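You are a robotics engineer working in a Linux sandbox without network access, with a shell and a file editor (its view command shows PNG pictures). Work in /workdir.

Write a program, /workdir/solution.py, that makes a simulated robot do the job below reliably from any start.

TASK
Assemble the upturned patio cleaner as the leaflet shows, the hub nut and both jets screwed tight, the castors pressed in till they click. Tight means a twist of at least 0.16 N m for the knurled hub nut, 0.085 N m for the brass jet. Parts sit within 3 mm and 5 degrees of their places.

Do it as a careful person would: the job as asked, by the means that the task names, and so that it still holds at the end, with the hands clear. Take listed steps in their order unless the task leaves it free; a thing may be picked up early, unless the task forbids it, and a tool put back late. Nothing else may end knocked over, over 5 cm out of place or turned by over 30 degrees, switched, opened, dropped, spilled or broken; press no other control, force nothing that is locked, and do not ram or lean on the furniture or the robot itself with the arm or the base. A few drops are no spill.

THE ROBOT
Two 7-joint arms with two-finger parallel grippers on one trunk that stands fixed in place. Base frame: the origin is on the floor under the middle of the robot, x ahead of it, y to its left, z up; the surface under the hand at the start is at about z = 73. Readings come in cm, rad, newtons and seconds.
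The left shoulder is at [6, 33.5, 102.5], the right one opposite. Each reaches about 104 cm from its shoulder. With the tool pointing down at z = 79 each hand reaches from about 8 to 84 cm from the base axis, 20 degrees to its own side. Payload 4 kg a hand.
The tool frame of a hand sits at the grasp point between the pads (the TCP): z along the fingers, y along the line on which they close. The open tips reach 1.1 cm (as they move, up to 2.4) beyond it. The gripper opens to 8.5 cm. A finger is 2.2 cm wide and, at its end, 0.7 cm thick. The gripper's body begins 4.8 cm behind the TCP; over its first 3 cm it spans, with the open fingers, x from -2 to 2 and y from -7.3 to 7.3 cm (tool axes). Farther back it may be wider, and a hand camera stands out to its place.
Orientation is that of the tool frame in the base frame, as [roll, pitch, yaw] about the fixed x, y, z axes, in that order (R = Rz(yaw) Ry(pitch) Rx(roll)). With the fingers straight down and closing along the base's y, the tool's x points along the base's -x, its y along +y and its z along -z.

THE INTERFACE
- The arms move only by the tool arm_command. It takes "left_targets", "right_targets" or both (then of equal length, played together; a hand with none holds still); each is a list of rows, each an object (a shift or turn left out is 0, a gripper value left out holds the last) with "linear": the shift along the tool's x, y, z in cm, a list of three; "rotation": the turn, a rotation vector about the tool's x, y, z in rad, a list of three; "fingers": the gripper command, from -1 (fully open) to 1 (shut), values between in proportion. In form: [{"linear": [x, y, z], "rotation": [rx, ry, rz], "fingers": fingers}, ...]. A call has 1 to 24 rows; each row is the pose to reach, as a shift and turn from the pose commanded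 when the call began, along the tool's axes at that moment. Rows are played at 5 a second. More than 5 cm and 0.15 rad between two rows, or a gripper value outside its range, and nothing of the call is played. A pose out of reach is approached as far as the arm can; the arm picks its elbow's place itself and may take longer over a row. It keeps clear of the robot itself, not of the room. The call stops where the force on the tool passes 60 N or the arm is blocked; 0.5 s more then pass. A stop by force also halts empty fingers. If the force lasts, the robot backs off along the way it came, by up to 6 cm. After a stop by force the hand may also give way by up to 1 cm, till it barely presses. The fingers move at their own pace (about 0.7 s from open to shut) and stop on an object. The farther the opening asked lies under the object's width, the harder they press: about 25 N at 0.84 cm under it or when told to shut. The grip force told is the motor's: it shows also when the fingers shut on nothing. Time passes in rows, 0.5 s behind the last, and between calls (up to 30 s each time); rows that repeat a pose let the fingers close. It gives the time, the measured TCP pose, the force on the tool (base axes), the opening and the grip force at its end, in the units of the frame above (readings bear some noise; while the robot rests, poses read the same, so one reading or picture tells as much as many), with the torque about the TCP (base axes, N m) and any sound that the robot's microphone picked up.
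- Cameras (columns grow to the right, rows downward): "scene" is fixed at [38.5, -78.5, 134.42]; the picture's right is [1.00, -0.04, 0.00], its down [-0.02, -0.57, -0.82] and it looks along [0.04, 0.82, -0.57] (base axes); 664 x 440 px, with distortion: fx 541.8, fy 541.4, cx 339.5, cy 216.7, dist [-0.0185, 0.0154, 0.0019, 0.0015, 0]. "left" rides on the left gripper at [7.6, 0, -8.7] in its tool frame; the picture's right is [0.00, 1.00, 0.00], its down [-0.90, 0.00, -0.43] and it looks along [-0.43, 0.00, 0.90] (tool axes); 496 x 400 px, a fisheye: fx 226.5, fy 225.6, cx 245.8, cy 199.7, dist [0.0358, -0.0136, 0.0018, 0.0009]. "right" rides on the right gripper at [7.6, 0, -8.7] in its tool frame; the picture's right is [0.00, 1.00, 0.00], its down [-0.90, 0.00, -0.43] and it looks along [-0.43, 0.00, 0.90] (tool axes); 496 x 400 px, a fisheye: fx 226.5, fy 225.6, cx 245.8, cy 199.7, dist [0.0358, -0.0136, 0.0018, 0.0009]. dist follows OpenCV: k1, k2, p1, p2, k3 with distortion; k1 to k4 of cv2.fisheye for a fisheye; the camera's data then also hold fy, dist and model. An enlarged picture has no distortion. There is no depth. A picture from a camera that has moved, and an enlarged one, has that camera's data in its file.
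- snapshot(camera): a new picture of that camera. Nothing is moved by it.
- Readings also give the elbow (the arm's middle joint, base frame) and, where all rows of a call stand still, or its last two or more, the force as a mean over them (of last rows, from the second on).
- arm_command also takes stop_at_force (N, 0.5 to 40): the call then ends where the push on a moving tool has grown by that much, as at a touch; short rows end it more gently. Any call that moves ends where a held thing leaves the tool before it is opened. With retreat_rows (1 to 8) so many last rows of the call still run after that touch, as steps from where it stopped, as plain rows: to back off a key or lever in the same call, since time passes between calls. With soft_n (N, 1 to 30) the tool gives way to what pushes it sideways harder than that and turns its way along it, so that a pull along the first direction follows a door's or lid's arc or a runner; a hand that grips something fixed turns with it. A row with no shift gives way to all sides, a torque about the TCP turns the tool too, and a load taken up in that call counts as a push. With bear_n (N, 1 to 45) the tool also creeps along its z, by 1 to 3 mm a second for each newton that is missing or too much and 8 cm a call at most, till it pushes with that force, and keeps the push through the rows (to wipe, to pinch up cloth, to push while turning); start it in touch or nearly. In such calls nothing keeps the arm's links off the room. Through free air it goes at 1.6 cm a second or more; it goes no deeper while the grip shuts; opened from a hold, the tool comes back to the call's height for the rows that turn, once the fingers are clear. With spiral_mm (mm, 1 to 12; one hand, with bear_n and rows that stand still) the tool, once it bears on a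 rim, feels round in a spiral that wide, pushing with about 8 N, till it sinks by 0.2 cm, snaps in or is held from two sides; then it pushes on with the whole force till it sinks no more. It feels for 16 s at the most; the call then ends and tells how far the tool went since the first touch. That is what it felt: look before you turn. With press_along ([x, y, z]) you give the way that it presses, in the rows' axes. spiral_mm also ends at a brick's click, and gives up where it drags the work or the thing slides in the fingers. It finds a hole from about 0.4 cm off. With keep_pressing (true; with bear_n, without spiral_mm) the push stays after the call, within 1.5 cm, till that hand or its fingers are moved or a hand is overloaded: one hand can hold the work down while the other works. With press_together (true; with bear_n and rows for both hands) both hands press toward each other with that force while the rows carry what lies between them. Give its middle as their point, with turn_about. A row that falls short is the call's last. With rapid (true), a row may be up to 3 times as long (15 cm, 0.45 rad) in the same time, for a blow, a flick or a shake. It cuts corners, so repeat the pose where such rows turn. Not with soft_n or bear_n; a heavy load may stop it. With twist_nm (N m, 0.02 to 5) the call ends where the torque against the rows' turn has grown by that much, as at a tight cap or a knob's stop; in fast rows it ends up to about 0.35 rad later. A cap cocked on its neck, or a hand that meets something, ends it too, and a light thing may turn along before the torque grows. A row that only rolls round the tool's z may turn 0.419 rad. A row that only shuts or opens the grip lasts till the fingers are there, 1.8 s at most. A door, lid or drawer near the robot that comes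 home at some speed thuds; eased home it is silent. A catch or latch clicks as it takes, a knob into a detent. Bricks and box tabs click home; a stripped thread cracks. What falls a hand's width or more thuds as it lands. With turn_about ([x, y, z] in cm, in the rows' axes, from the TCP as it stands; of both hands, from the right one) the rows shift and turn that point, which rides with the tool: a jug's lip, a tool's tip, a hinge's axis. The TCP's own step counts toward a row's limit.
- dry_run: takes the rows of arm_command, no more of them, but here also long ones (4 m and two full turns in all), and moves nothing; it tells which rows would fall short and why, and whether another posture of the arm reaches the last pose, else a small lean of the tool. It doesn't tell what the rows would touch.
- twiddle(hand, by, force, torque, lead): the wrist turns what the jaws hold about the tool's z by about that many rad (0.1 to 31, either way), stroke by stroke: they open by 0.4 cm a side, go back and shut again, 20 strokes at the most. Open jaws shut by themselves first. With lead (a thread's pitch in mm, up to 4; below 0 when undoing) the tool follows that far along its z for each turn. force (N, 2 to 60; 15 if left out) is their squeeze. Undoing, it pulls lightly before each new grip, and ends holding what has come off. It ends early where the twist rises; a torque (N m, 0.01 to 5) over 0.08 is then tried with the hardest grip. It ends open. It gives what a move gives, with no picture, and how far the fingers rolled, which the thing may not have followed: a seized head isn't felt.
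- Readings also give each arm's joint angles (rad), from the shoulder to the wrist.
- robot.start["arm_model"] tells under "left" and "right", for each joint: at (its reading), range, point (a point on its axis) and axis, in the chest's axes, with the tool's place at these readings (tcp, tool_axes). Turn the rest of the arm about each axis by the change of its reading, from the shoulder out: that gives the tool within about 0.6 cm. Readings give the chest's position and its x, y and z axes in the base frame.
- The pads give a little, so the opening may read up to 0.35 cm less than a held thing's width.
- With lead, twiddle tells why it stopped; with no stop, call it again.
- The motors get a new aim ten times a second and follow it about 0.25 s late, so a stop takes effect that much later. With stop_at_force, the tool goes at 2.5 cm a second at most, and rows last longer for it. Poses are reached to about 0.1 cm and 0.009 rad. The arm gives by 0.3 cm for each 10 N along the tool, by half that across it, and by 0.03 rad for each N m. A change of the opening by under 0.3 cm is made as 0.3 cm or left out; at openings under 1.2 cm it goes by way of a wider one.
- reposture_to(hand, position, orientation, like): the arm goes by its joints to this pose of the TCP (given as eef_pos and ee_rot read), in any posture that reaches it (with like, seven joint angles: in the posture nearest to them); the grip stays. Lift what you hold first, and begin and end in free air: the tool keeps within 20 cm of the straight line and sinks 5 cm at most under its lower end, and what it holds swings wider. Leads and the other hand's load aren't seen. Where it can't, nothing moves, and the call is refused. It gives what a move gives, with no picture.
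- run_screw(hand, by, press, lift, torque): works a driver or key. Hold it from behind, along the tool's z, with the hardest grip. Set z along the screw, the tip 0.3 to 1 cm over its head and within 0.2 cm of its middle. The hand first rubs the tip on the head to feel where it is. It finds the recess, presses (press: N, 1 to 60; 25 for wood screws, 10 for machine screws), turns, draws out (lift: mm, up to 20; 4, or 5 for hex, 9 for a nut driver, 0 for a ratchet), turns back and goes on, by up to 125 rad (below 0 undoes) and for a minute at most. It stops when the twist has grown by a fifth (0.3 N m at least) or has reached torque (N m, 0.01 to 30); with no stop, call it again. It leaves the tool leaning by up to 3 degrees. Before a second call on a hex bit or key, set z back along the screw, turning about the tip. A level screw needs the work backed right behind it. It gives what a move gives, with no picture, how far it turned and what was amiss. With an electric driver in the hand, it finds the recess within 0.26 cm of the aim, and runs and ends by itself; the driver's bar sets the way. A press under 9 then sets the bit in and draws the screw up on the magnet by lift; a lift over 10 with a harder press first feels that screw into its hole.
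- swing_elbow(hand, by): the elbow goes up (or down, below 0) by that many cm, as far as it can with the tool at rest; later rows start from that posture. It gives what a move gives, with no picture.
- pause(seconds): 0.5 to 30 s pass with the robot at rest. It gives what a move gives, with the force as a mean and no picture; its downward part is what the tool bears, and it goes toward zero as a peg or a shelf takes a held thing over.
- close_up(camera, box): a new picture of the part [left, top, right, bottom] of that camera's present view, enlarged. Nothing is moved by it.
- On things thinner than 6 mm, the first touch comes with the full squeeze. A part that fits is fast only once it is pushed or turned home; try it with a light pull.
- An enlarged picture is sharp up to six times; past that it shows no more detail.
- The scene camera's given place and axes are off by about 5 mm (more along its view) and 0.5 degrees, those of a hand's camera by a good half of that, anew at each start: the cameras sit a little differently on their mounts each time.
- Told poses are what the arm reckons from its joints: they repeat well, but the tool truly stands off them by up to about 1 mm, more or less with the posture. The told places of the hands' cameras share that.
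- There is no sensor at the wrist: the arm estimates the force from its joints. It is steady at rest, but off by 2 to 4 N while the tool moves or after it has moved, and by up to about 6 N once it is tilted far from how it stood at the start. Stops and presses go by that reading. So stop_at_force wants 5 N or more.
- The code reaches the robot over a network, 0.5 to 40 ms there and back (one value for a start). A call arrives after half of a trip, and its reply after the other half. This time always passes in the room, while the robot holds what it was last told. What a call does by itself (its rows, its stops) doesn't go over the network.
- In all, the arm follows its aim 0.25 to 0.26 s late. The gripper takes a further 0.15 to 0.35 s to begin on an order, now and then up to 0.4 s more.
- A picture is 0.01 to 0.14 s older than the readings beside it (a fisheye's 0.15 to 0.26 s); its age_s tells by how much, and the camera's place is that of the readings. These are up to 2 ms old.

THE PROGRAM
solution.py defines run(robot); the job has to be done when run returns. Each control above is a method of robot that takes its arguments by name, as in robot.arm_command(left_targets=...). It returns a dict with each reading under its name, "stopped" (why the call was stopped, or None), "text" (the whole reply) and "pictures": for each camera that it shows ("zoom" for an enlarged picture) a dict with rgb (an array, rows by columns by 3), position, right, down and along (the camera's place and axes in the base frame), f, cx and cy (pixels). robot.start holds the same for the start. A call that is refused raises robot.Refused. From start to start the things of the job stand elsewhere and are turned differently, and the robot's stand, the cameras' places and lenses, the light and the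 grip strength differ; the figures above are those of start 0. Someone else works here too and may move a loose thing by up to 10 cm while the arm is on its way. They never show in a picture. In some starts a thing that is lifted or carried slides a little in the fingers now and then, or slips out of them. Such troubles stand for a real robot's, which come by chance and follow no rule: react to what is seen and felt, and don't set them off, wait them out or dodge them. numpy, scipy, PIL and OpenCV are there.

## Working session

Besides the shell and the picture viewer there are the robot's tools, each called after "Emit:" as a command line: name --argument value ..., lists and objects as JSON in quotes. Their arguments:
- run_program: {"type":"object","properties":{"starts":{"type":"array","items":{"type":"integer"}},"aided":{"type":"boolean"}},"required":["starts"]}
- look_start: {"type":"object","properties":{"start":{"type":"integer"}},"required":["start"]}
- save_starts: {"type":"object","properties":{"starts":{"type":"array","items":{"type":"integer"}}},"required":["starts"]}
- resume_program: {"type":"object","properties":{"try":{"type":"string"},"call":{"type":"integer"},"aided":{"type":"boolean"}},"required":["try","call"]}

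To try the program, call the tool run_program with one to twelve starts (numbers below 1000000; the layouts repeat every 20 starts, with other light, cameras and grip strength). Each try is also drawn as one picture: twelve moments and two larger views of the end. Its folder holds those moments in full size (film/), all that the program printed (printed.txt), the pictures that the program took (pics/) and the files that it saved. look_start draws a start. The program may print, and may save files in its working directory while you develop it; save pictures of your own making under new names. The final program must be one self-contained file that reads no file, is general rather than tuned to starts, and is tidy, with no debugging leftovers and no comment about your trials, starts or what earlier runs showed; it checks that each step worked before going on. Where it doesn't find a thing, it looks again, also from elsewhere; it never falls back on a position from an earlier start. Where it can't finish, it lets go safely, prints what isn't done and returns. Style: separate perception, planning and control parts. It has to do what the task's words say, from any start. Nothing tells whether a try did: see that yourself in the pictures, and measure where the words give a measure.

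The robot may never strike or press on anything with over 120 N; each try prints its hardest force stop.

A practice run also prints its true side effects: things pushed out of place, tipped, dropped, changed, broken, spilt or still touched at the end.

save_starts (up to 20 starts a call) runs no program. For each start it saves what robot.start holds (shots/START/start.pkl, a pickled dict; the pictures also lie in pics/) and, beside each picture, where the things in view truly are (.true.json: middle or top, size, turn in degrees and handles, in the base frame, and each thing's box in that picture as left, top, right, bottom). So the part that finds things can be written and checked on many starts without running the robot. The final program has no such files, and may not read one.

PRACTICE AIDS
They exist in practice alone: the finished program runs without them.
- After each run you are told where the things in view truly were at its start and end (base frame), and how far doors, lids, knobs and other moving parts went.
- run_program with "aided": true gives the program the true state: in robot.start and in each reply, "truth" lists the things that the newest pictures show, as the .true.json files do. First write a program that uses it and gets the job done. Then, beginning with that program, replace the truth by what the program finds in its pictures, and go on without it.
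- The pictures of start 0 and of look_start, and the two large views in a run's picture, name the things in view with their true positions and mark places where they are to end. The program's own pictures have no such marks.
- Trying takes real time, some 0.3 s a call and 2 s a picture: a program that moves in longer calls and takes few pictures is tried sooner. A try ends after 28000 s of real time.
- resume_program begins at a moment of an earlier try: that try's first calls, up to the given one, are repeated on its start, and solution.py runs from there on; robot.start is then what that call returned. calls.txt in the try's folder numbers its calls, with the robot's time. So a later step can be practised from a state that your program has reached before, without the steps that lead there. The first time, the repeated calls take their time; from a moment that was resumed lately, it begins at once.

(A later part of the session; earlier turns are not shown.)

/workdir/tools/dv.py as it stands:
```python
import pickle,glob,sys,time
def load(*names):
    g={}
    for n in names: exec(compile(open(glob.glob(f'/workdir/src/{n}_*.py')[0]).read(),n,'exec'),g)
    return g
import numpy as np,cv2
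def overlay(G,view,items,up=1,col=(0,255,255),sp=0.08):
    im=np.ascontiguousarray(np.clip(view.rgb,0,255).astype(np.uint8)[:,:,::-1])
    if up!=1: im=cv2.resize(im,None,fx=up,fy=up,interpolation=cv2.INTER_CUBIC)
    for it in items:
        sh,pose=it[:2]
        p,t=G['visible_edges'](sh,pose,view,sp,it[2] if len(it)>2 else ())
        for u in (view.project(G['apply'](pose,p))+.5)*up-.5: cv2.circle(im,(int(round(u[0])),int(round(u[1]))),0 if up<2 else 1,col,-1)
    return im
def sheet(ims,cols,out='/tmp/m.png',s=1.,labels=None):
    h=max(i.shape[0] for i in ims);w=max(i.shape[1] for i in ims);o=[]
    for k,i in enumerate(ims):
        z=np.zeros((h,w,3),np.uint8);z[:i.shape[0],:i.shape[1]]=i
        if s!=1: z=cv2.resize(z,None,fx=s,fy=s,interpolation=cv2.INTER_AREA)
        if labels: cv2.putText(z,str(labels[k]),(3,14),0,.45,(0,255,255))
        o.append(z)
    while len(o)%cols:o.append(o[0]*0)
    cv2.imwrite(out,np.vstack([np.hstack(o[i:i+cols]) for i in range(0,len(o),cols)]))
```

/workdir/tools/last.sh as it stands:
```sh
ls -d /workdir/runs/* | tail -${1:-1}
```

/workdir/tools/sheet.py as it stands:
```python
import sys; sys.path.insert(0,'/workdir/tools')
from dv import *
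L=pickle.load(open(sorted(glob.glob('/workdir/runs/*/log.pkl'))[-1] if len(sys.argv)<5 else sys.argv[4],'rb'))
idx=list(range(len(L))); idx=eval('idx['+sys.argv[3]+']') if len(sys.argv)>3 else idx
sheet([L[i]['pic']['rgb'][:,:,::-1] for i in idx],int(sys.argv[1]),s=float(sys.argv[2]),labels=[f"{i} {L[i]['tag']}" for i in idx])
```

```bash
cd /workdir; d=$(sh tools/last.sh); cut -c1-420 $d/printed.txt; python3 tools/sheet.py 7 .55
```

```text
go right margin [0.45] err [ 0.04  -0.02  -0.02  -0.     0.    -0.003] dq [ 0.01  0.    0.01  0.   -0.   -0.   -0.  ] 2.2 0.42 None
go left margin [0.55] err [ 0.01  -0.04  -0.05   0.004  0.     0.002] dq [ 0.    0.    0.   -0.    0.    0.   -0.01] 4.1 0.36 None
 fine 2 [-0.04   0.06  -0.044  0.004 -0.007 -0.008]
at 8.9 [60.36, 9.18, 75.94] [3.138, 0.007, 3.134] F [-1.4, 1.2, 0.0] T [-0.19, -0.23, 0.05] gap 4.84 0.0 [] 0.18
     [([60.4, 9.0, 73.6], 40.0, 0)]
shut 10.7 [60.36, 9.17, 75.95] [3.138, 0.007, 3.134] F [-1.6, 1.3, 0.1] T [-0.16, -0.22, 0.06] gap 3.16 25.2 [] 0.42
     [([60.4, 9.1, 73.7], 40.0, 0)]
lifted 12.0 [60.4, 9.17, 85.92] [3.138, 0.005, 3.135] F [0.0, 0.1, -0.9] T [-0.07, -0.05, 0.01] gap 3.16 24.8 [] 0.38
     [([60.4, 9.1, 83.6], 40.0, 0)]
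go left margin [0.79] err [ 0.01   0.01   0.02  -0.004 -0.002 -0.006] dq [-0.02  0.   -0.03  0.    0.02 -0.   -0.01] 14.2 0.68 None
 fine 2 [ 0.01   0.01  -0.004 -0.004 -0.002  0.004]
over 17.1 [41.23, 3.21, 81.78] [-3.138, 0.002, -3.138] F [0.4, -1.2, -1.0] T [0.18, -0.01, 0.07] gap 3.16 24.7 [] 0.4
     [([41.3, 3.2, 79.5], 40.0, 1)]
down 19.4 [41.25, 3.18, 80.15] [3.14, 0.002, 3.138] F [-0.5, 0.4, -0.2] T [-0.2, -0.1, -0.03] gap 3.16 25.3 ["stopped in row 9 (left hand): the force on the tool changed by as much as was asked; the commanded pose now lies on the row's line, as far along as the tool got"] 0.39
     [([41.3, 3.2, 77.8], 40.0, 0)]
expected 77.08434782608695
bear10 21.6 [41.22, 3.15, 77.39] [3.14, 0.0, 3.138] F [-2.7, 0.0, 0.7] T [0.1, -0.06, 0.04] gap 3.16 24.5 [] 0.51
     [([41.2, 3.1, 75.1], 40.0, 1)]
bear20 23.8 [41.19, 3.16, 77.09] [3.14, 0.004, 3.138] F [-6.2, 2.5, 19.1] T [0.16, 0.09, 0.25] gap 3.16 25.1 [] 0.41
     [([41.2, 3.1, 74.8], 40.0, 0)]
bear30 26.0 [41.2, 3.15, 77.09] [3.141, 0.004, 3.138] F [-8.2, 4.3, 29.3] T [0.24, 0.15, 0.19] gap 3.19 24.5 [] 0.42
     [([41.3, 3.1, 74.8], 40.0, 0)]
left 28.9 [41.25, 3.26, 83.72] [3.14, 0.002, 3.14] F [-0.1, -1.4, 0.0] T [0.1, -0.13, 0.03] gap 4.19 0.0 [] 0.37
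     [([41.2, 3.1, 74.8], 40.0, 0)]
go left margin [0.32] err [-0.02   0.03   0.03  -0.002 -0.002 -0.006] dq [-0.03  0.   -0.03  0.    0.02  0.   -0.01] 30.9 0.37 None
 fine 2 [-0.04   0.05   0.031 -0.001  0.002  0.006]
at 35.6 [34.2, 20.93, 75.52] [-3.141, -0.002, -3.136] F [0.0, 0.0, -0.6] T [0.03, 0.03, 0.09] gap 4.5 0.1 [] 0.18
     [([34.2, 20.8, 73.4], 63.0, 0)]
shut 36.9 [34.2, 20.92, 75.51] [-3.141, -0.002, -3.136] F [0.1, 0.0, -0.5] T [0.01, 0.03, 0.1] gap 2.79 25.2 [] 0.3
     [([34.2, 20.9, 73.4], 63.0, 0)]
lifted 38.2 [34.09, 20.82, 85.54] [-3.141, 0.004, -3.138] F [-2.0, 2.8, 0.6] T [-0.48, -0.18, -0.02] gap 2.79 25.1 [] 0.4
     [([34.2, 20.8, 83.4], 63.0, 0)]
go left margin [0.79] err [ 0.     0.02  -0.02   0.001 -0.002 -0.004] dq [-0.02  0.01 -0.04  0.    0.03  0.01 -0.02] 40.3 0.67 None
 fine 2 [-0.04   0.01  -0.009 -0.002 -0.002  0.006]
over 43.1 [41.18, 3.21, 81.28] [-3.14, 0.002, -3.136] F [-0.2, -1.1, -0.7] T [0.19, -0.06, 0.02] gap 2.79 24.6 [] 0.42
     [([41.2, 3.2, 79.2], 63.0, 0)]
down 46.9 [41.2, 3.2, 78.01] [-3.142, 0.001, 3.138] F [-0.2, -2.1, 0.5] T [0.23, 0.05, 0.07] gap 2.79 24.3 ["stopped in row 15 (left hand): the force on the tool changed by as much as was asked; the commanded pose now lies on the row's line, as far along as the tool got"] 0.57
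     [([41.2, 3.2, 75.9], 62.0, 0)]
expected 77.88913043478261
bear10 49.1 [41.21, 3.18, 78.01] [-3.14, 0.003, 3.138] F [-2.2, -1.6, 10.2] T [0.3, 0.11, 0.08] gap 2.79 24.5 [] 0.47
     [([41.3, 3.2, 75.9], 62.0, 0)]
bear20 51.3 [41.23, 3.18, 77.83] [-3.14, 0.005, 3.137] F [-4.5, 0.6, 20.4] T [0.3, 0.09, 0.1] gap 2.79 24.6 [] 0.43
     [([41.3, 3.1, 75.9], 63.0, 0)]
bear30 53.5 [41.24, 3.17, 77.81] [-3.14, 0.007, 3.137] F [-6.7, 2.8, 30.8] T [0.36, 0.17, 0.13] gap 2.79 24.8 [] 0.57
     [([41.3, 3.1, 75.9], 63.0, 0)]
left 56.4 [41.27, 3.24, 84.35] [-3.14, -0.002, 3.136] F [-1.4, -0.7, -0.2] T [0.03, -0.01, 0.12] gap 3.81 0.0 [] 0.49
     [([41.3, 3.2, 75.9], 63.0, 0)]
go left margin [0.48] err [-0.06   0.04   0.01  -0.006  0.    -0.002] dq [-0.03  0.   -0.03  0.    0.02  0.   -0.01] 58.5 0.41 None
 fine 2 [ 0.03   0.     0.007 -0.004  0.001  0.001]
shut 63.8 [46.94, 21.43, 75.65] [3.138, 0.004, 3.11] F [-1.0, -0.6, 1.0] T [-0.02, -0.12, 0.16] gap 2.39 24.4 [] 0.31
     [([47.0, 21.4, 73.6], -2.0, 0)]
go left margin [0.8] err [-0.03  -0.03   0.01   0.002  0.001 -0.001] dq [ 0.01 -0.    0.01 -0.   -0.01  0.    0.01] 72.0 2.07 None
 fine 2 [-0.05   0.05   0.017  0.002  0.001 -0.001]
over 75.0 [41.17, 3.25, 81.65] [-3.142, 0.002, -1.43] F [-1.0, -0.9, -2.6] T [0.11, -0.11, 0.03] gap 2.39 24.7 [] 0.47
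     [([41.1, 3.3, 79.6], 98.0, 0)]
down 78.9 [41.29, 3.16, 78.94] [-3.142, 0.003, -1.43] F [-1.8, -0.9, 0.5] T [-0.03, -0.27, 0.01] gap 2.39 24.8 ["stopped in row 16 (left hand): the force on the tool changed by as much as was asked; the commanded pose now lies on the row's line, as far along as the tool got"] 0.63
     [([41.3, 3.2, 76.9], 98.0, 0)]
expected 78.83260869565218
bear10 81.1 [41.29, 3.15, 78.94] [-3.142, 0.003, -1.43] F [-3.5, 1.0, 8.6] T [0.06, -0.21, 0.01] gap 2.39 24.3 [] 0.48
     [([41.3, 3.2, 76.9], 98.0, 0)]
bear20 83.3 [41.29, 3.14, 78.93] [-3.142, 0.003, -1.43] F [-5.6, 3.1, 18.7] T [0.07, -0.14, 0.01] gap 2.39 25.0 [] 0.48
     [([41.3, 3.2, 76.9], 98.0, 0)]
left 86.0 [41.19, 3.18, 86.07] [-3.138, 0.0, -1.429] F [-0.4, -2.0, 0.0] T [0.17, 0.01, 0.11] gap 3.35 0.1 [] 0.4
     [([41.2, 3.2, 76.9], 98.0, 0)]
go left margin [0.38] err [-0.03   0.01  -0.05  -0.004 -0.002  0.001] dq [ 0.01 -0.    0.02  0.01 -0.01 -0.01  0.02] 88.4 0.44 None
 fine 2 [ 0.03  -0.02   0.081 -0.     0.     0.005]
shut 94.1 [38.15, 27.33, 75.71] [-3.142, 0.0, -0.937] F [0.2, 0.2, -1.1] T [0.04, -0.07, -0.01] gap 2.79 25.1 [] 0.27
     [([38.2, 27.3, 73.8], -142.0, 0)]
go left margin [0.8] err [ 0.03  -0.01  -0.05  -0.    -0.001 -0.004] dq [ 0.    0.    0.    0.   -0.   -0.    0.01] 97.8 0.76 None
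 fine 2 [ 0.02   0.01  -0.029  0.008 -0.001 -0.004]
over 100.8 [41.24, 3.21, 81.61] [-3.136, 0.006, -0.946] F [-0.9, 0.4, -0.4] T [-0.22, 0.05, 0.15] gap 2.79 25.0 [] 0.43
     [([41.3, 3.2, 79.7], -142.0, 0)]
down 103.0 [41.22, 3.19, 81.0] [-3.136, 0.006, -0.946] F [-0.7, 1.2, 2.0] T [-0.16, 0.09, 0.08] gap 2.79 25.0 ["stopped in row 8 (left hand): the force on the tool changed by as much as was asked; the commanded pose now lies on the row's line, as far along as the tool got"] 0.57
     [([41.2, 3.1, 79.0], -142.0, 0)]
expected when home 80.0391304347826
twiddle 151.9 [41.28, 3.18, 80.77] [3.133, 0.0, 2.77] F [-2.8, 0.4, -0.6] T [-0.16, -0.4, 0.19] gap 4.25 0.0 ['fingers rolled: 12.008', 'strokes: 5'] 0.59
     [([41.3, 3.1, 78.8], -109.0, 0)]
twiddle 210.8 [41.3, 3.17, 80.53] [3.133, 0.008, -2.955] F [-1.7, -0.1, -0.8] T [0.07, -0.2, 0.12] gap 4.25 0.0 ['fingers rolled: 12.008', 'strokes: 5'] 0.64
     [([41.3, 3.1, 78.6], -75.0, 0)]
twiddle 269.9 [41.26, 3.17, 80.33] [-3.14, 0.019, -2.389] F [-1.3, 0.5, 1.1] T [-0.08, -0.27, 0.1] gap 4.19 0.0 ['fingers rolled: 12.008', 'strokes: 5'] 0.66
     [([41.2, 3.1, 78.3], -39.0, 0)]
```

View /tmp/m.png

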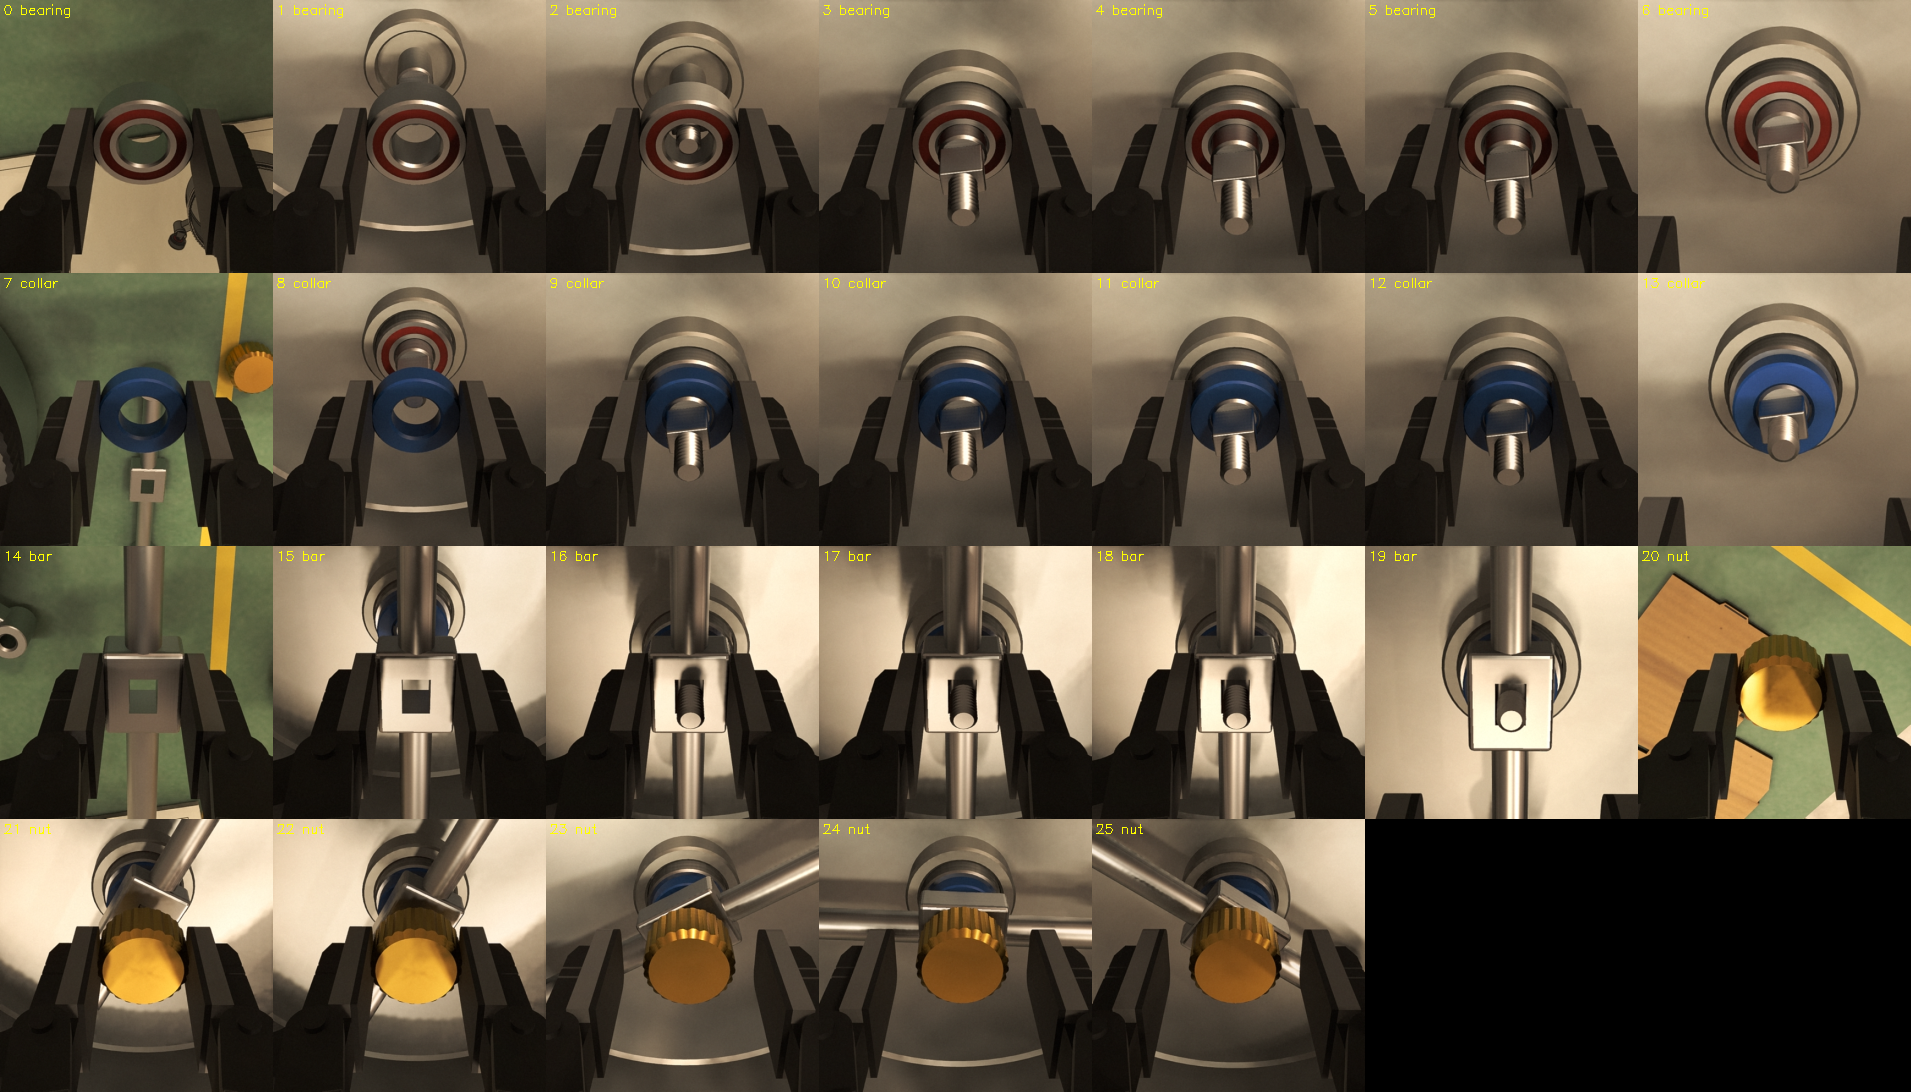

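```bash
cd /workdir && ls -la . src dev tools runs && cat src/a_geometry.py src/b_solids.py
```

```text
.:
total 52
drwxr-xr-x  9 agent agent  4096 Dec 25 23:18 .
drwxr-xr-x 22 root  root   4096 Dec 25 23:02 ..
drwxr-xr-x  2 agent agent  4096 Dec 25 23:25 dev
drwxr-xr-x  2 agent agent  4096 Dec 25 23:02 pics
drwxr-xr-x  7 agent agent  4096 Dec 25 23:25 runs
drwxr-xr-x 22 agent agent  4096 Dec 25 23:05 shots
-rw-r--r--  1 agent agent 13328 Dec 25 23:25 solution.py
drwxr-xr-x  2 agent agent  4096 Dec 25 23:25 src
drwxr-xr-x  3 agent agent  4096 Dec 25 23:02 start0
drwxr-xr-x  2 agent agent  4096 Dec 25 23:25 tools

dev:
total 24
drwxr-xr-x 2 agent agent 4096 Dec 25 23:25 .
drwxr-xr-x 9 agent agent 4096 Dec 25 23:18 ..
-rw-r--r-- 1 agent agent 2762 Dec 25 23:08 base.py
-rw-r--r-- 1 agent agent 2825 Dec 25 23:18 measure.py
-rw-r--r-- 1 agent agent 1537 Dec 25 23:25 model0.py
-rw-r--r-- 1 agent agent 3522 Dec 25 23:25 x.py

runs:
total 28
drwxr-xr-x 7 agent agent 4096 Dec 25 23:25 .
drwxr-xr-x 9 agent agent 4096 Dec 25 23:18 ..
drwxr-xr-x 4 agent agent 4096 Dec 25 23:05 002_start0
drwxr-xr-x 4 agent agent 4096 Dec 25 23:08 003_start0
drwxr-xr-x 4 agent agent 4096 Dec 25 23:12 004_start0
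drwxr-xr-x 4 agent agent 4096 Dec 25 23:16 005_start0
drwxr-xr-x 4 agent agent 4096 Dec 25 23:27 006_start0

src:
total 32
drwxr-xr-x 2 agent agent 4096 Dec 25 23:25 .
drwxr-xr-x 9 agent agent 4096 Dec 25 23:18 ..
-rw-r--r-- 1 agent agent 2532 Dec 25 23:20 a_geometry.py
-rw-r--r-- 1 agent agent 5616 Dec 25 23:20 b_solids.py
-rw-r--r-- 1 agent agent 7394 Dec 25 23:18 d_vision.py
-rw-r--r-- 1 agent agent 3443 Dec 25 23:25 f_kinematics.py

tools:
total 32
drwxr-xr-x 2 agent agent 4096 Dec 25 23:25 .
drwxr-xr-x 9 agent agent 4096 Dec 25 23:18 ..
-rw-r--r-- 1 agent agent 1194 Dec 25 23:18 dv.py
-rw-r--r-- 1 agent agent  755 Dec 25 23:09 geo.py
-rw-r--r-- 1 agent agent   38 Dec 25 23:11 last.sh
-rw-r--r-- 1 agent agent  852 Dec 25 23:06 lay.py
-rw-r--r-- 1 agent agent  658 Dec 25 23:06 mont.py
-rw-r--r-- 1 agent agent  394 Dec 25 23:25 sheet.py
import functools
import itertools
import math

import cv2
import numpy as np
from scipy.spatial.transform import Rotation

# ======================================================================================
# Geometry
# ======================================================================================

UP = np.array([0.0, 0.0, 1.0])


def unit(vector):
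    return vector / np.maximum(np.linalg.norm(vector, axis=-1, keepdims=True), 1e-9)


def rotation(vector):
    return cv2.Rodrigues(np.asarray(vector, float))[0]


def rotation_vector(matrix):
    return Rotation.from_matrix(matrix[:3, :3]).as_rotvec()


def frame(position=(0, 0, 0), axes=None):
    pose = np.eye(4)
    pose[:3, 3] = position
    if axes is not None:
        pose[:3, :3] = axes[:3, :3]
    return pose


def shift(x=0.0, y=0.0, z=0.0):
    return frame((x, y, z))


def turn(x=0.0, y=0.0, z=0.0):
    return frame(axes=rotation((x, y, z)))


def inverse(pose):
    return frame(-pose[:3, :3].T @ pose[:3, 3], pose[:3, :3].T)


def apply(pose, points):
    return np.asarray(points, float) @ pose[:3, :3].T + pose[:3, 3]


def nudged(pose, step):
    """The pose shifted by step[:3] and turned about its origin by step[3:], in outer axes."""
    return frame(pose[:3, 3] + step[:3], rotation(step[3:]) @ pose[:3, :3])


def difference(pose, origin):
    """The step that nudges origin to pose."""
    return np.r_[pose[:3, 3] - origin[:3, 3], rotation_vector(pose[:3, :3] @ origin[:3, :3].T)]


def distance(pose, other):
    return float(np.linalg.norm(pose[:3, 3] - other[:3, 3]))


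def heading(vector):
    return math.atan2(vector[1], vector[0])


def level(angle):
    return np.array([math.cos(angle), math.sin(angle), 0.0])


def lean(pose):
    """The angle between a pose's z axis and the vertical."""
    return math.acos(np.clip(pose[2, 2], -1, 1))


def wrap(angle, period=2 * math.pi):
    return (angle + period / 2) % period - period / 2


def swing(start, end):
    """The shortest turn that takes one direction to another."""
    axis = np.cross(start, end)
    size = np.linalg.norm(axis)
    if size < 1e-6:
        axis = np.cross(start, (0.6, 0.8, 0.0))
    return frame(axes=rotation(unit(axis) * math.atan2(size, np.dot(start, end))))


def ring(radius, count, phase=0.0):
    angles = phase + np.arange(count) * 2 * math.pi / count
    return radius * np.c_[np.cos(angles), np.sin(angles)]


def rectangle(half_x, half_y):
    return np.array([(half_x, half_y), (-half_x, half_y), (-half_x, -half_y), (half_x, -half_y)])


class Section:
    """A filled plane figure that tells quickly whether points lie in it."""

    def __init__(self, outline, hole=None):
        self.low = outline.min(0) - 0.1
        self.cell = max(0.01, np.ptp(outline, axis=0).max() / 800)
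        columns, rows = np.ceil((outline.max(0) + 0.1 - self.low) / self.cell).astype(int)
        mask = np.zeros((rows, columns), np.uint8)
        for figure, value in ((outline, 1), (hole, 0)):
            if figure is not None:
                cv2.fillPoly(mask, [np.round((figure - self.low) / self.cell).astype(np.int32)], value)
        self.mask = cv2.erode(mask, np.ones((5, 5), np.uint8)).astype(bool)

    def holds(self, first, second):
        rows, columns = self.mask.shape
        column = np.clip((first - self.low[0]) / self.cell + 0.5, 0, columns - 1).astype(int)
        row = np.clip((second - self.low[1]) / self.cell + 0.5, 0, rows - 1).astype(int)
        return self.mask[row, column]


def straight_edge(start, end, spacing):
    start, end = np.asarray(start, float), np.asarray(end, float)
    count = max(1, round(np.linalg.norm(end - start) / spacing))
    points = start + np.outer((np.arange(count) + 0.5) / count, end - start)
    return points, np.tile(unit(end - start), (count, 1))


class Lathe:
    """A solid turned about z. Its profile lists (radius, z); marks are circles drawn on it."""

    def __init__(self, profile, place=None, marks=()):
        self.profile = np.array(profile, float)
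        self.place = np.eye(4) if place is None else place
        self.circles = [corner for corner in list(profile) + list(marks) if corner[0] > 0]
        radius = self.profile[:, 0].max()
        self.bounds = np.array([(-radius, -radius, self.profile[:, 1].min()),
                                (radius, radius, self.profile[:, 1].max())])

    def section(self):
        return Section(np.where(self.profile == 0, (-0.1, 0), self.profile))

    def holds(self, points):
        return self.section.holds(np.hypot(points[..., 0], points[..., 1]), points[..., 2])

    def edges(self, eye, spacing):
        for radius, z in self.circles:
            around = ring(1, max(8, round(2 * math.pi * radius / spacing)))
            yield (np.c_[radius * around, np.full(len(around), z)],
                   np.c_[-around[:, 1], around[:, 0], np.zeros(len(around))])
        for (r0, z0), (r1, z1) in zip(self.profile[:-1], self.profile[1:]):
            if z1 - z0 < 0.15 or min(r0, r1) <= 0:
                continue
            cosine = (r0 + (r1 - r0) * (eye[2] - z0) / (z1 - z0)) / max(math.hypot(*eye[:2]), 1e-6)
            if abs(cosine) < 0.95:
                for side in (-1, 1):
                    outward = level(heading(eye) + side * math.acos(cosine))
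                    yield straight_edge(r0 * outward + z0 * UP, r1 * outward + z1 * UP, spacing)


class Prism:
    """A plane outline, perhaps with a hole, drawn out along z from bottom to top."""

    def __init__(self, outline, bottom, top, place=None, hole=None):
        self.figures = [np.array(figure, float) for figure in (outline, hole) if figure is not None]
        self.place = np.eye(4) if place is None else place
        self.bounds = np.array([(*self.figures[0].min(0), bottom), (*self.figures[0].max(0), top)])

    def section(self):
        return Section(*self.figures)

    def holds(self, points):
        bottom, top = self.bounds[:, 2]
        between = (points[..., 2] > bottom + 0.02) & (points[..., 2] < top - 0.02)
        return between & self.section.holds(points[..., 0], points[..., 1])

    def edges(self, eye, spacing):
        bottom, top = self.bounds[:, 2]
        for figure in self.figures:
            for corner, following in zip(figure, np.roll(figure, -1, 0)):
                yield straight_edge((*corner, bottom), (*corner, top), spacing)
                for z in (bottom, top):
                    yield straight_edge((*corner, z), (*following, z), spacing)


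class Shape:
    """A rigid thing made of solids."""

    def __init__(self, *solids):
        self.solids = solids

    def edges(self, eye, spacing):
        """Points on all creases and on the outlines seen from eye, with their directions."""
        points, tangents = [], []
        for solid in self.solids:
            for along, tangent in solid.edges(apply(inverse(solid.place), eye), spacing):
                points.append(apply(solid.place, along))
                tangents.append(tangent @ solid.place[:3, :3].T)
        return np.vstack(points), np.vstack(tangents)

    def hides(self, points, eye):
        """Which of the points this shape hides from eye."""
        hidden = np.zeros(len(points), bool)
        for solid in self.solids:
            back = inverse(solid.place)
            start = apply(back, points)
            way = apply(back, eye) - start
            length = np.linalg.norm(way, axis=1)
            way = way / length[:, None]
            crossings = (solid.bounds[:, None] - start) / np.where(abs(way) < 1e-9, 1e-9, way)
            enter = np.maximum(crossings.min(0).max(1), 0.03)
            leave = np.minimum(crossings.max(0).min(1), length)
            rays = np.flatnonzero((enter < leave) & ~hidden)
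            if len(rays):
                depth = (leave - enter)[rays]
                steps = np.linspace(0, 1, int(np.clip(depth.max() / 0.12, 8, 60)))
                reach = enter[rays, None] + depth[:, None] * steps
                hidden[rays] = solid.holds(start[rays, None] + reach[..., None] * way[rays, None]).any(1)
        return hidden
```

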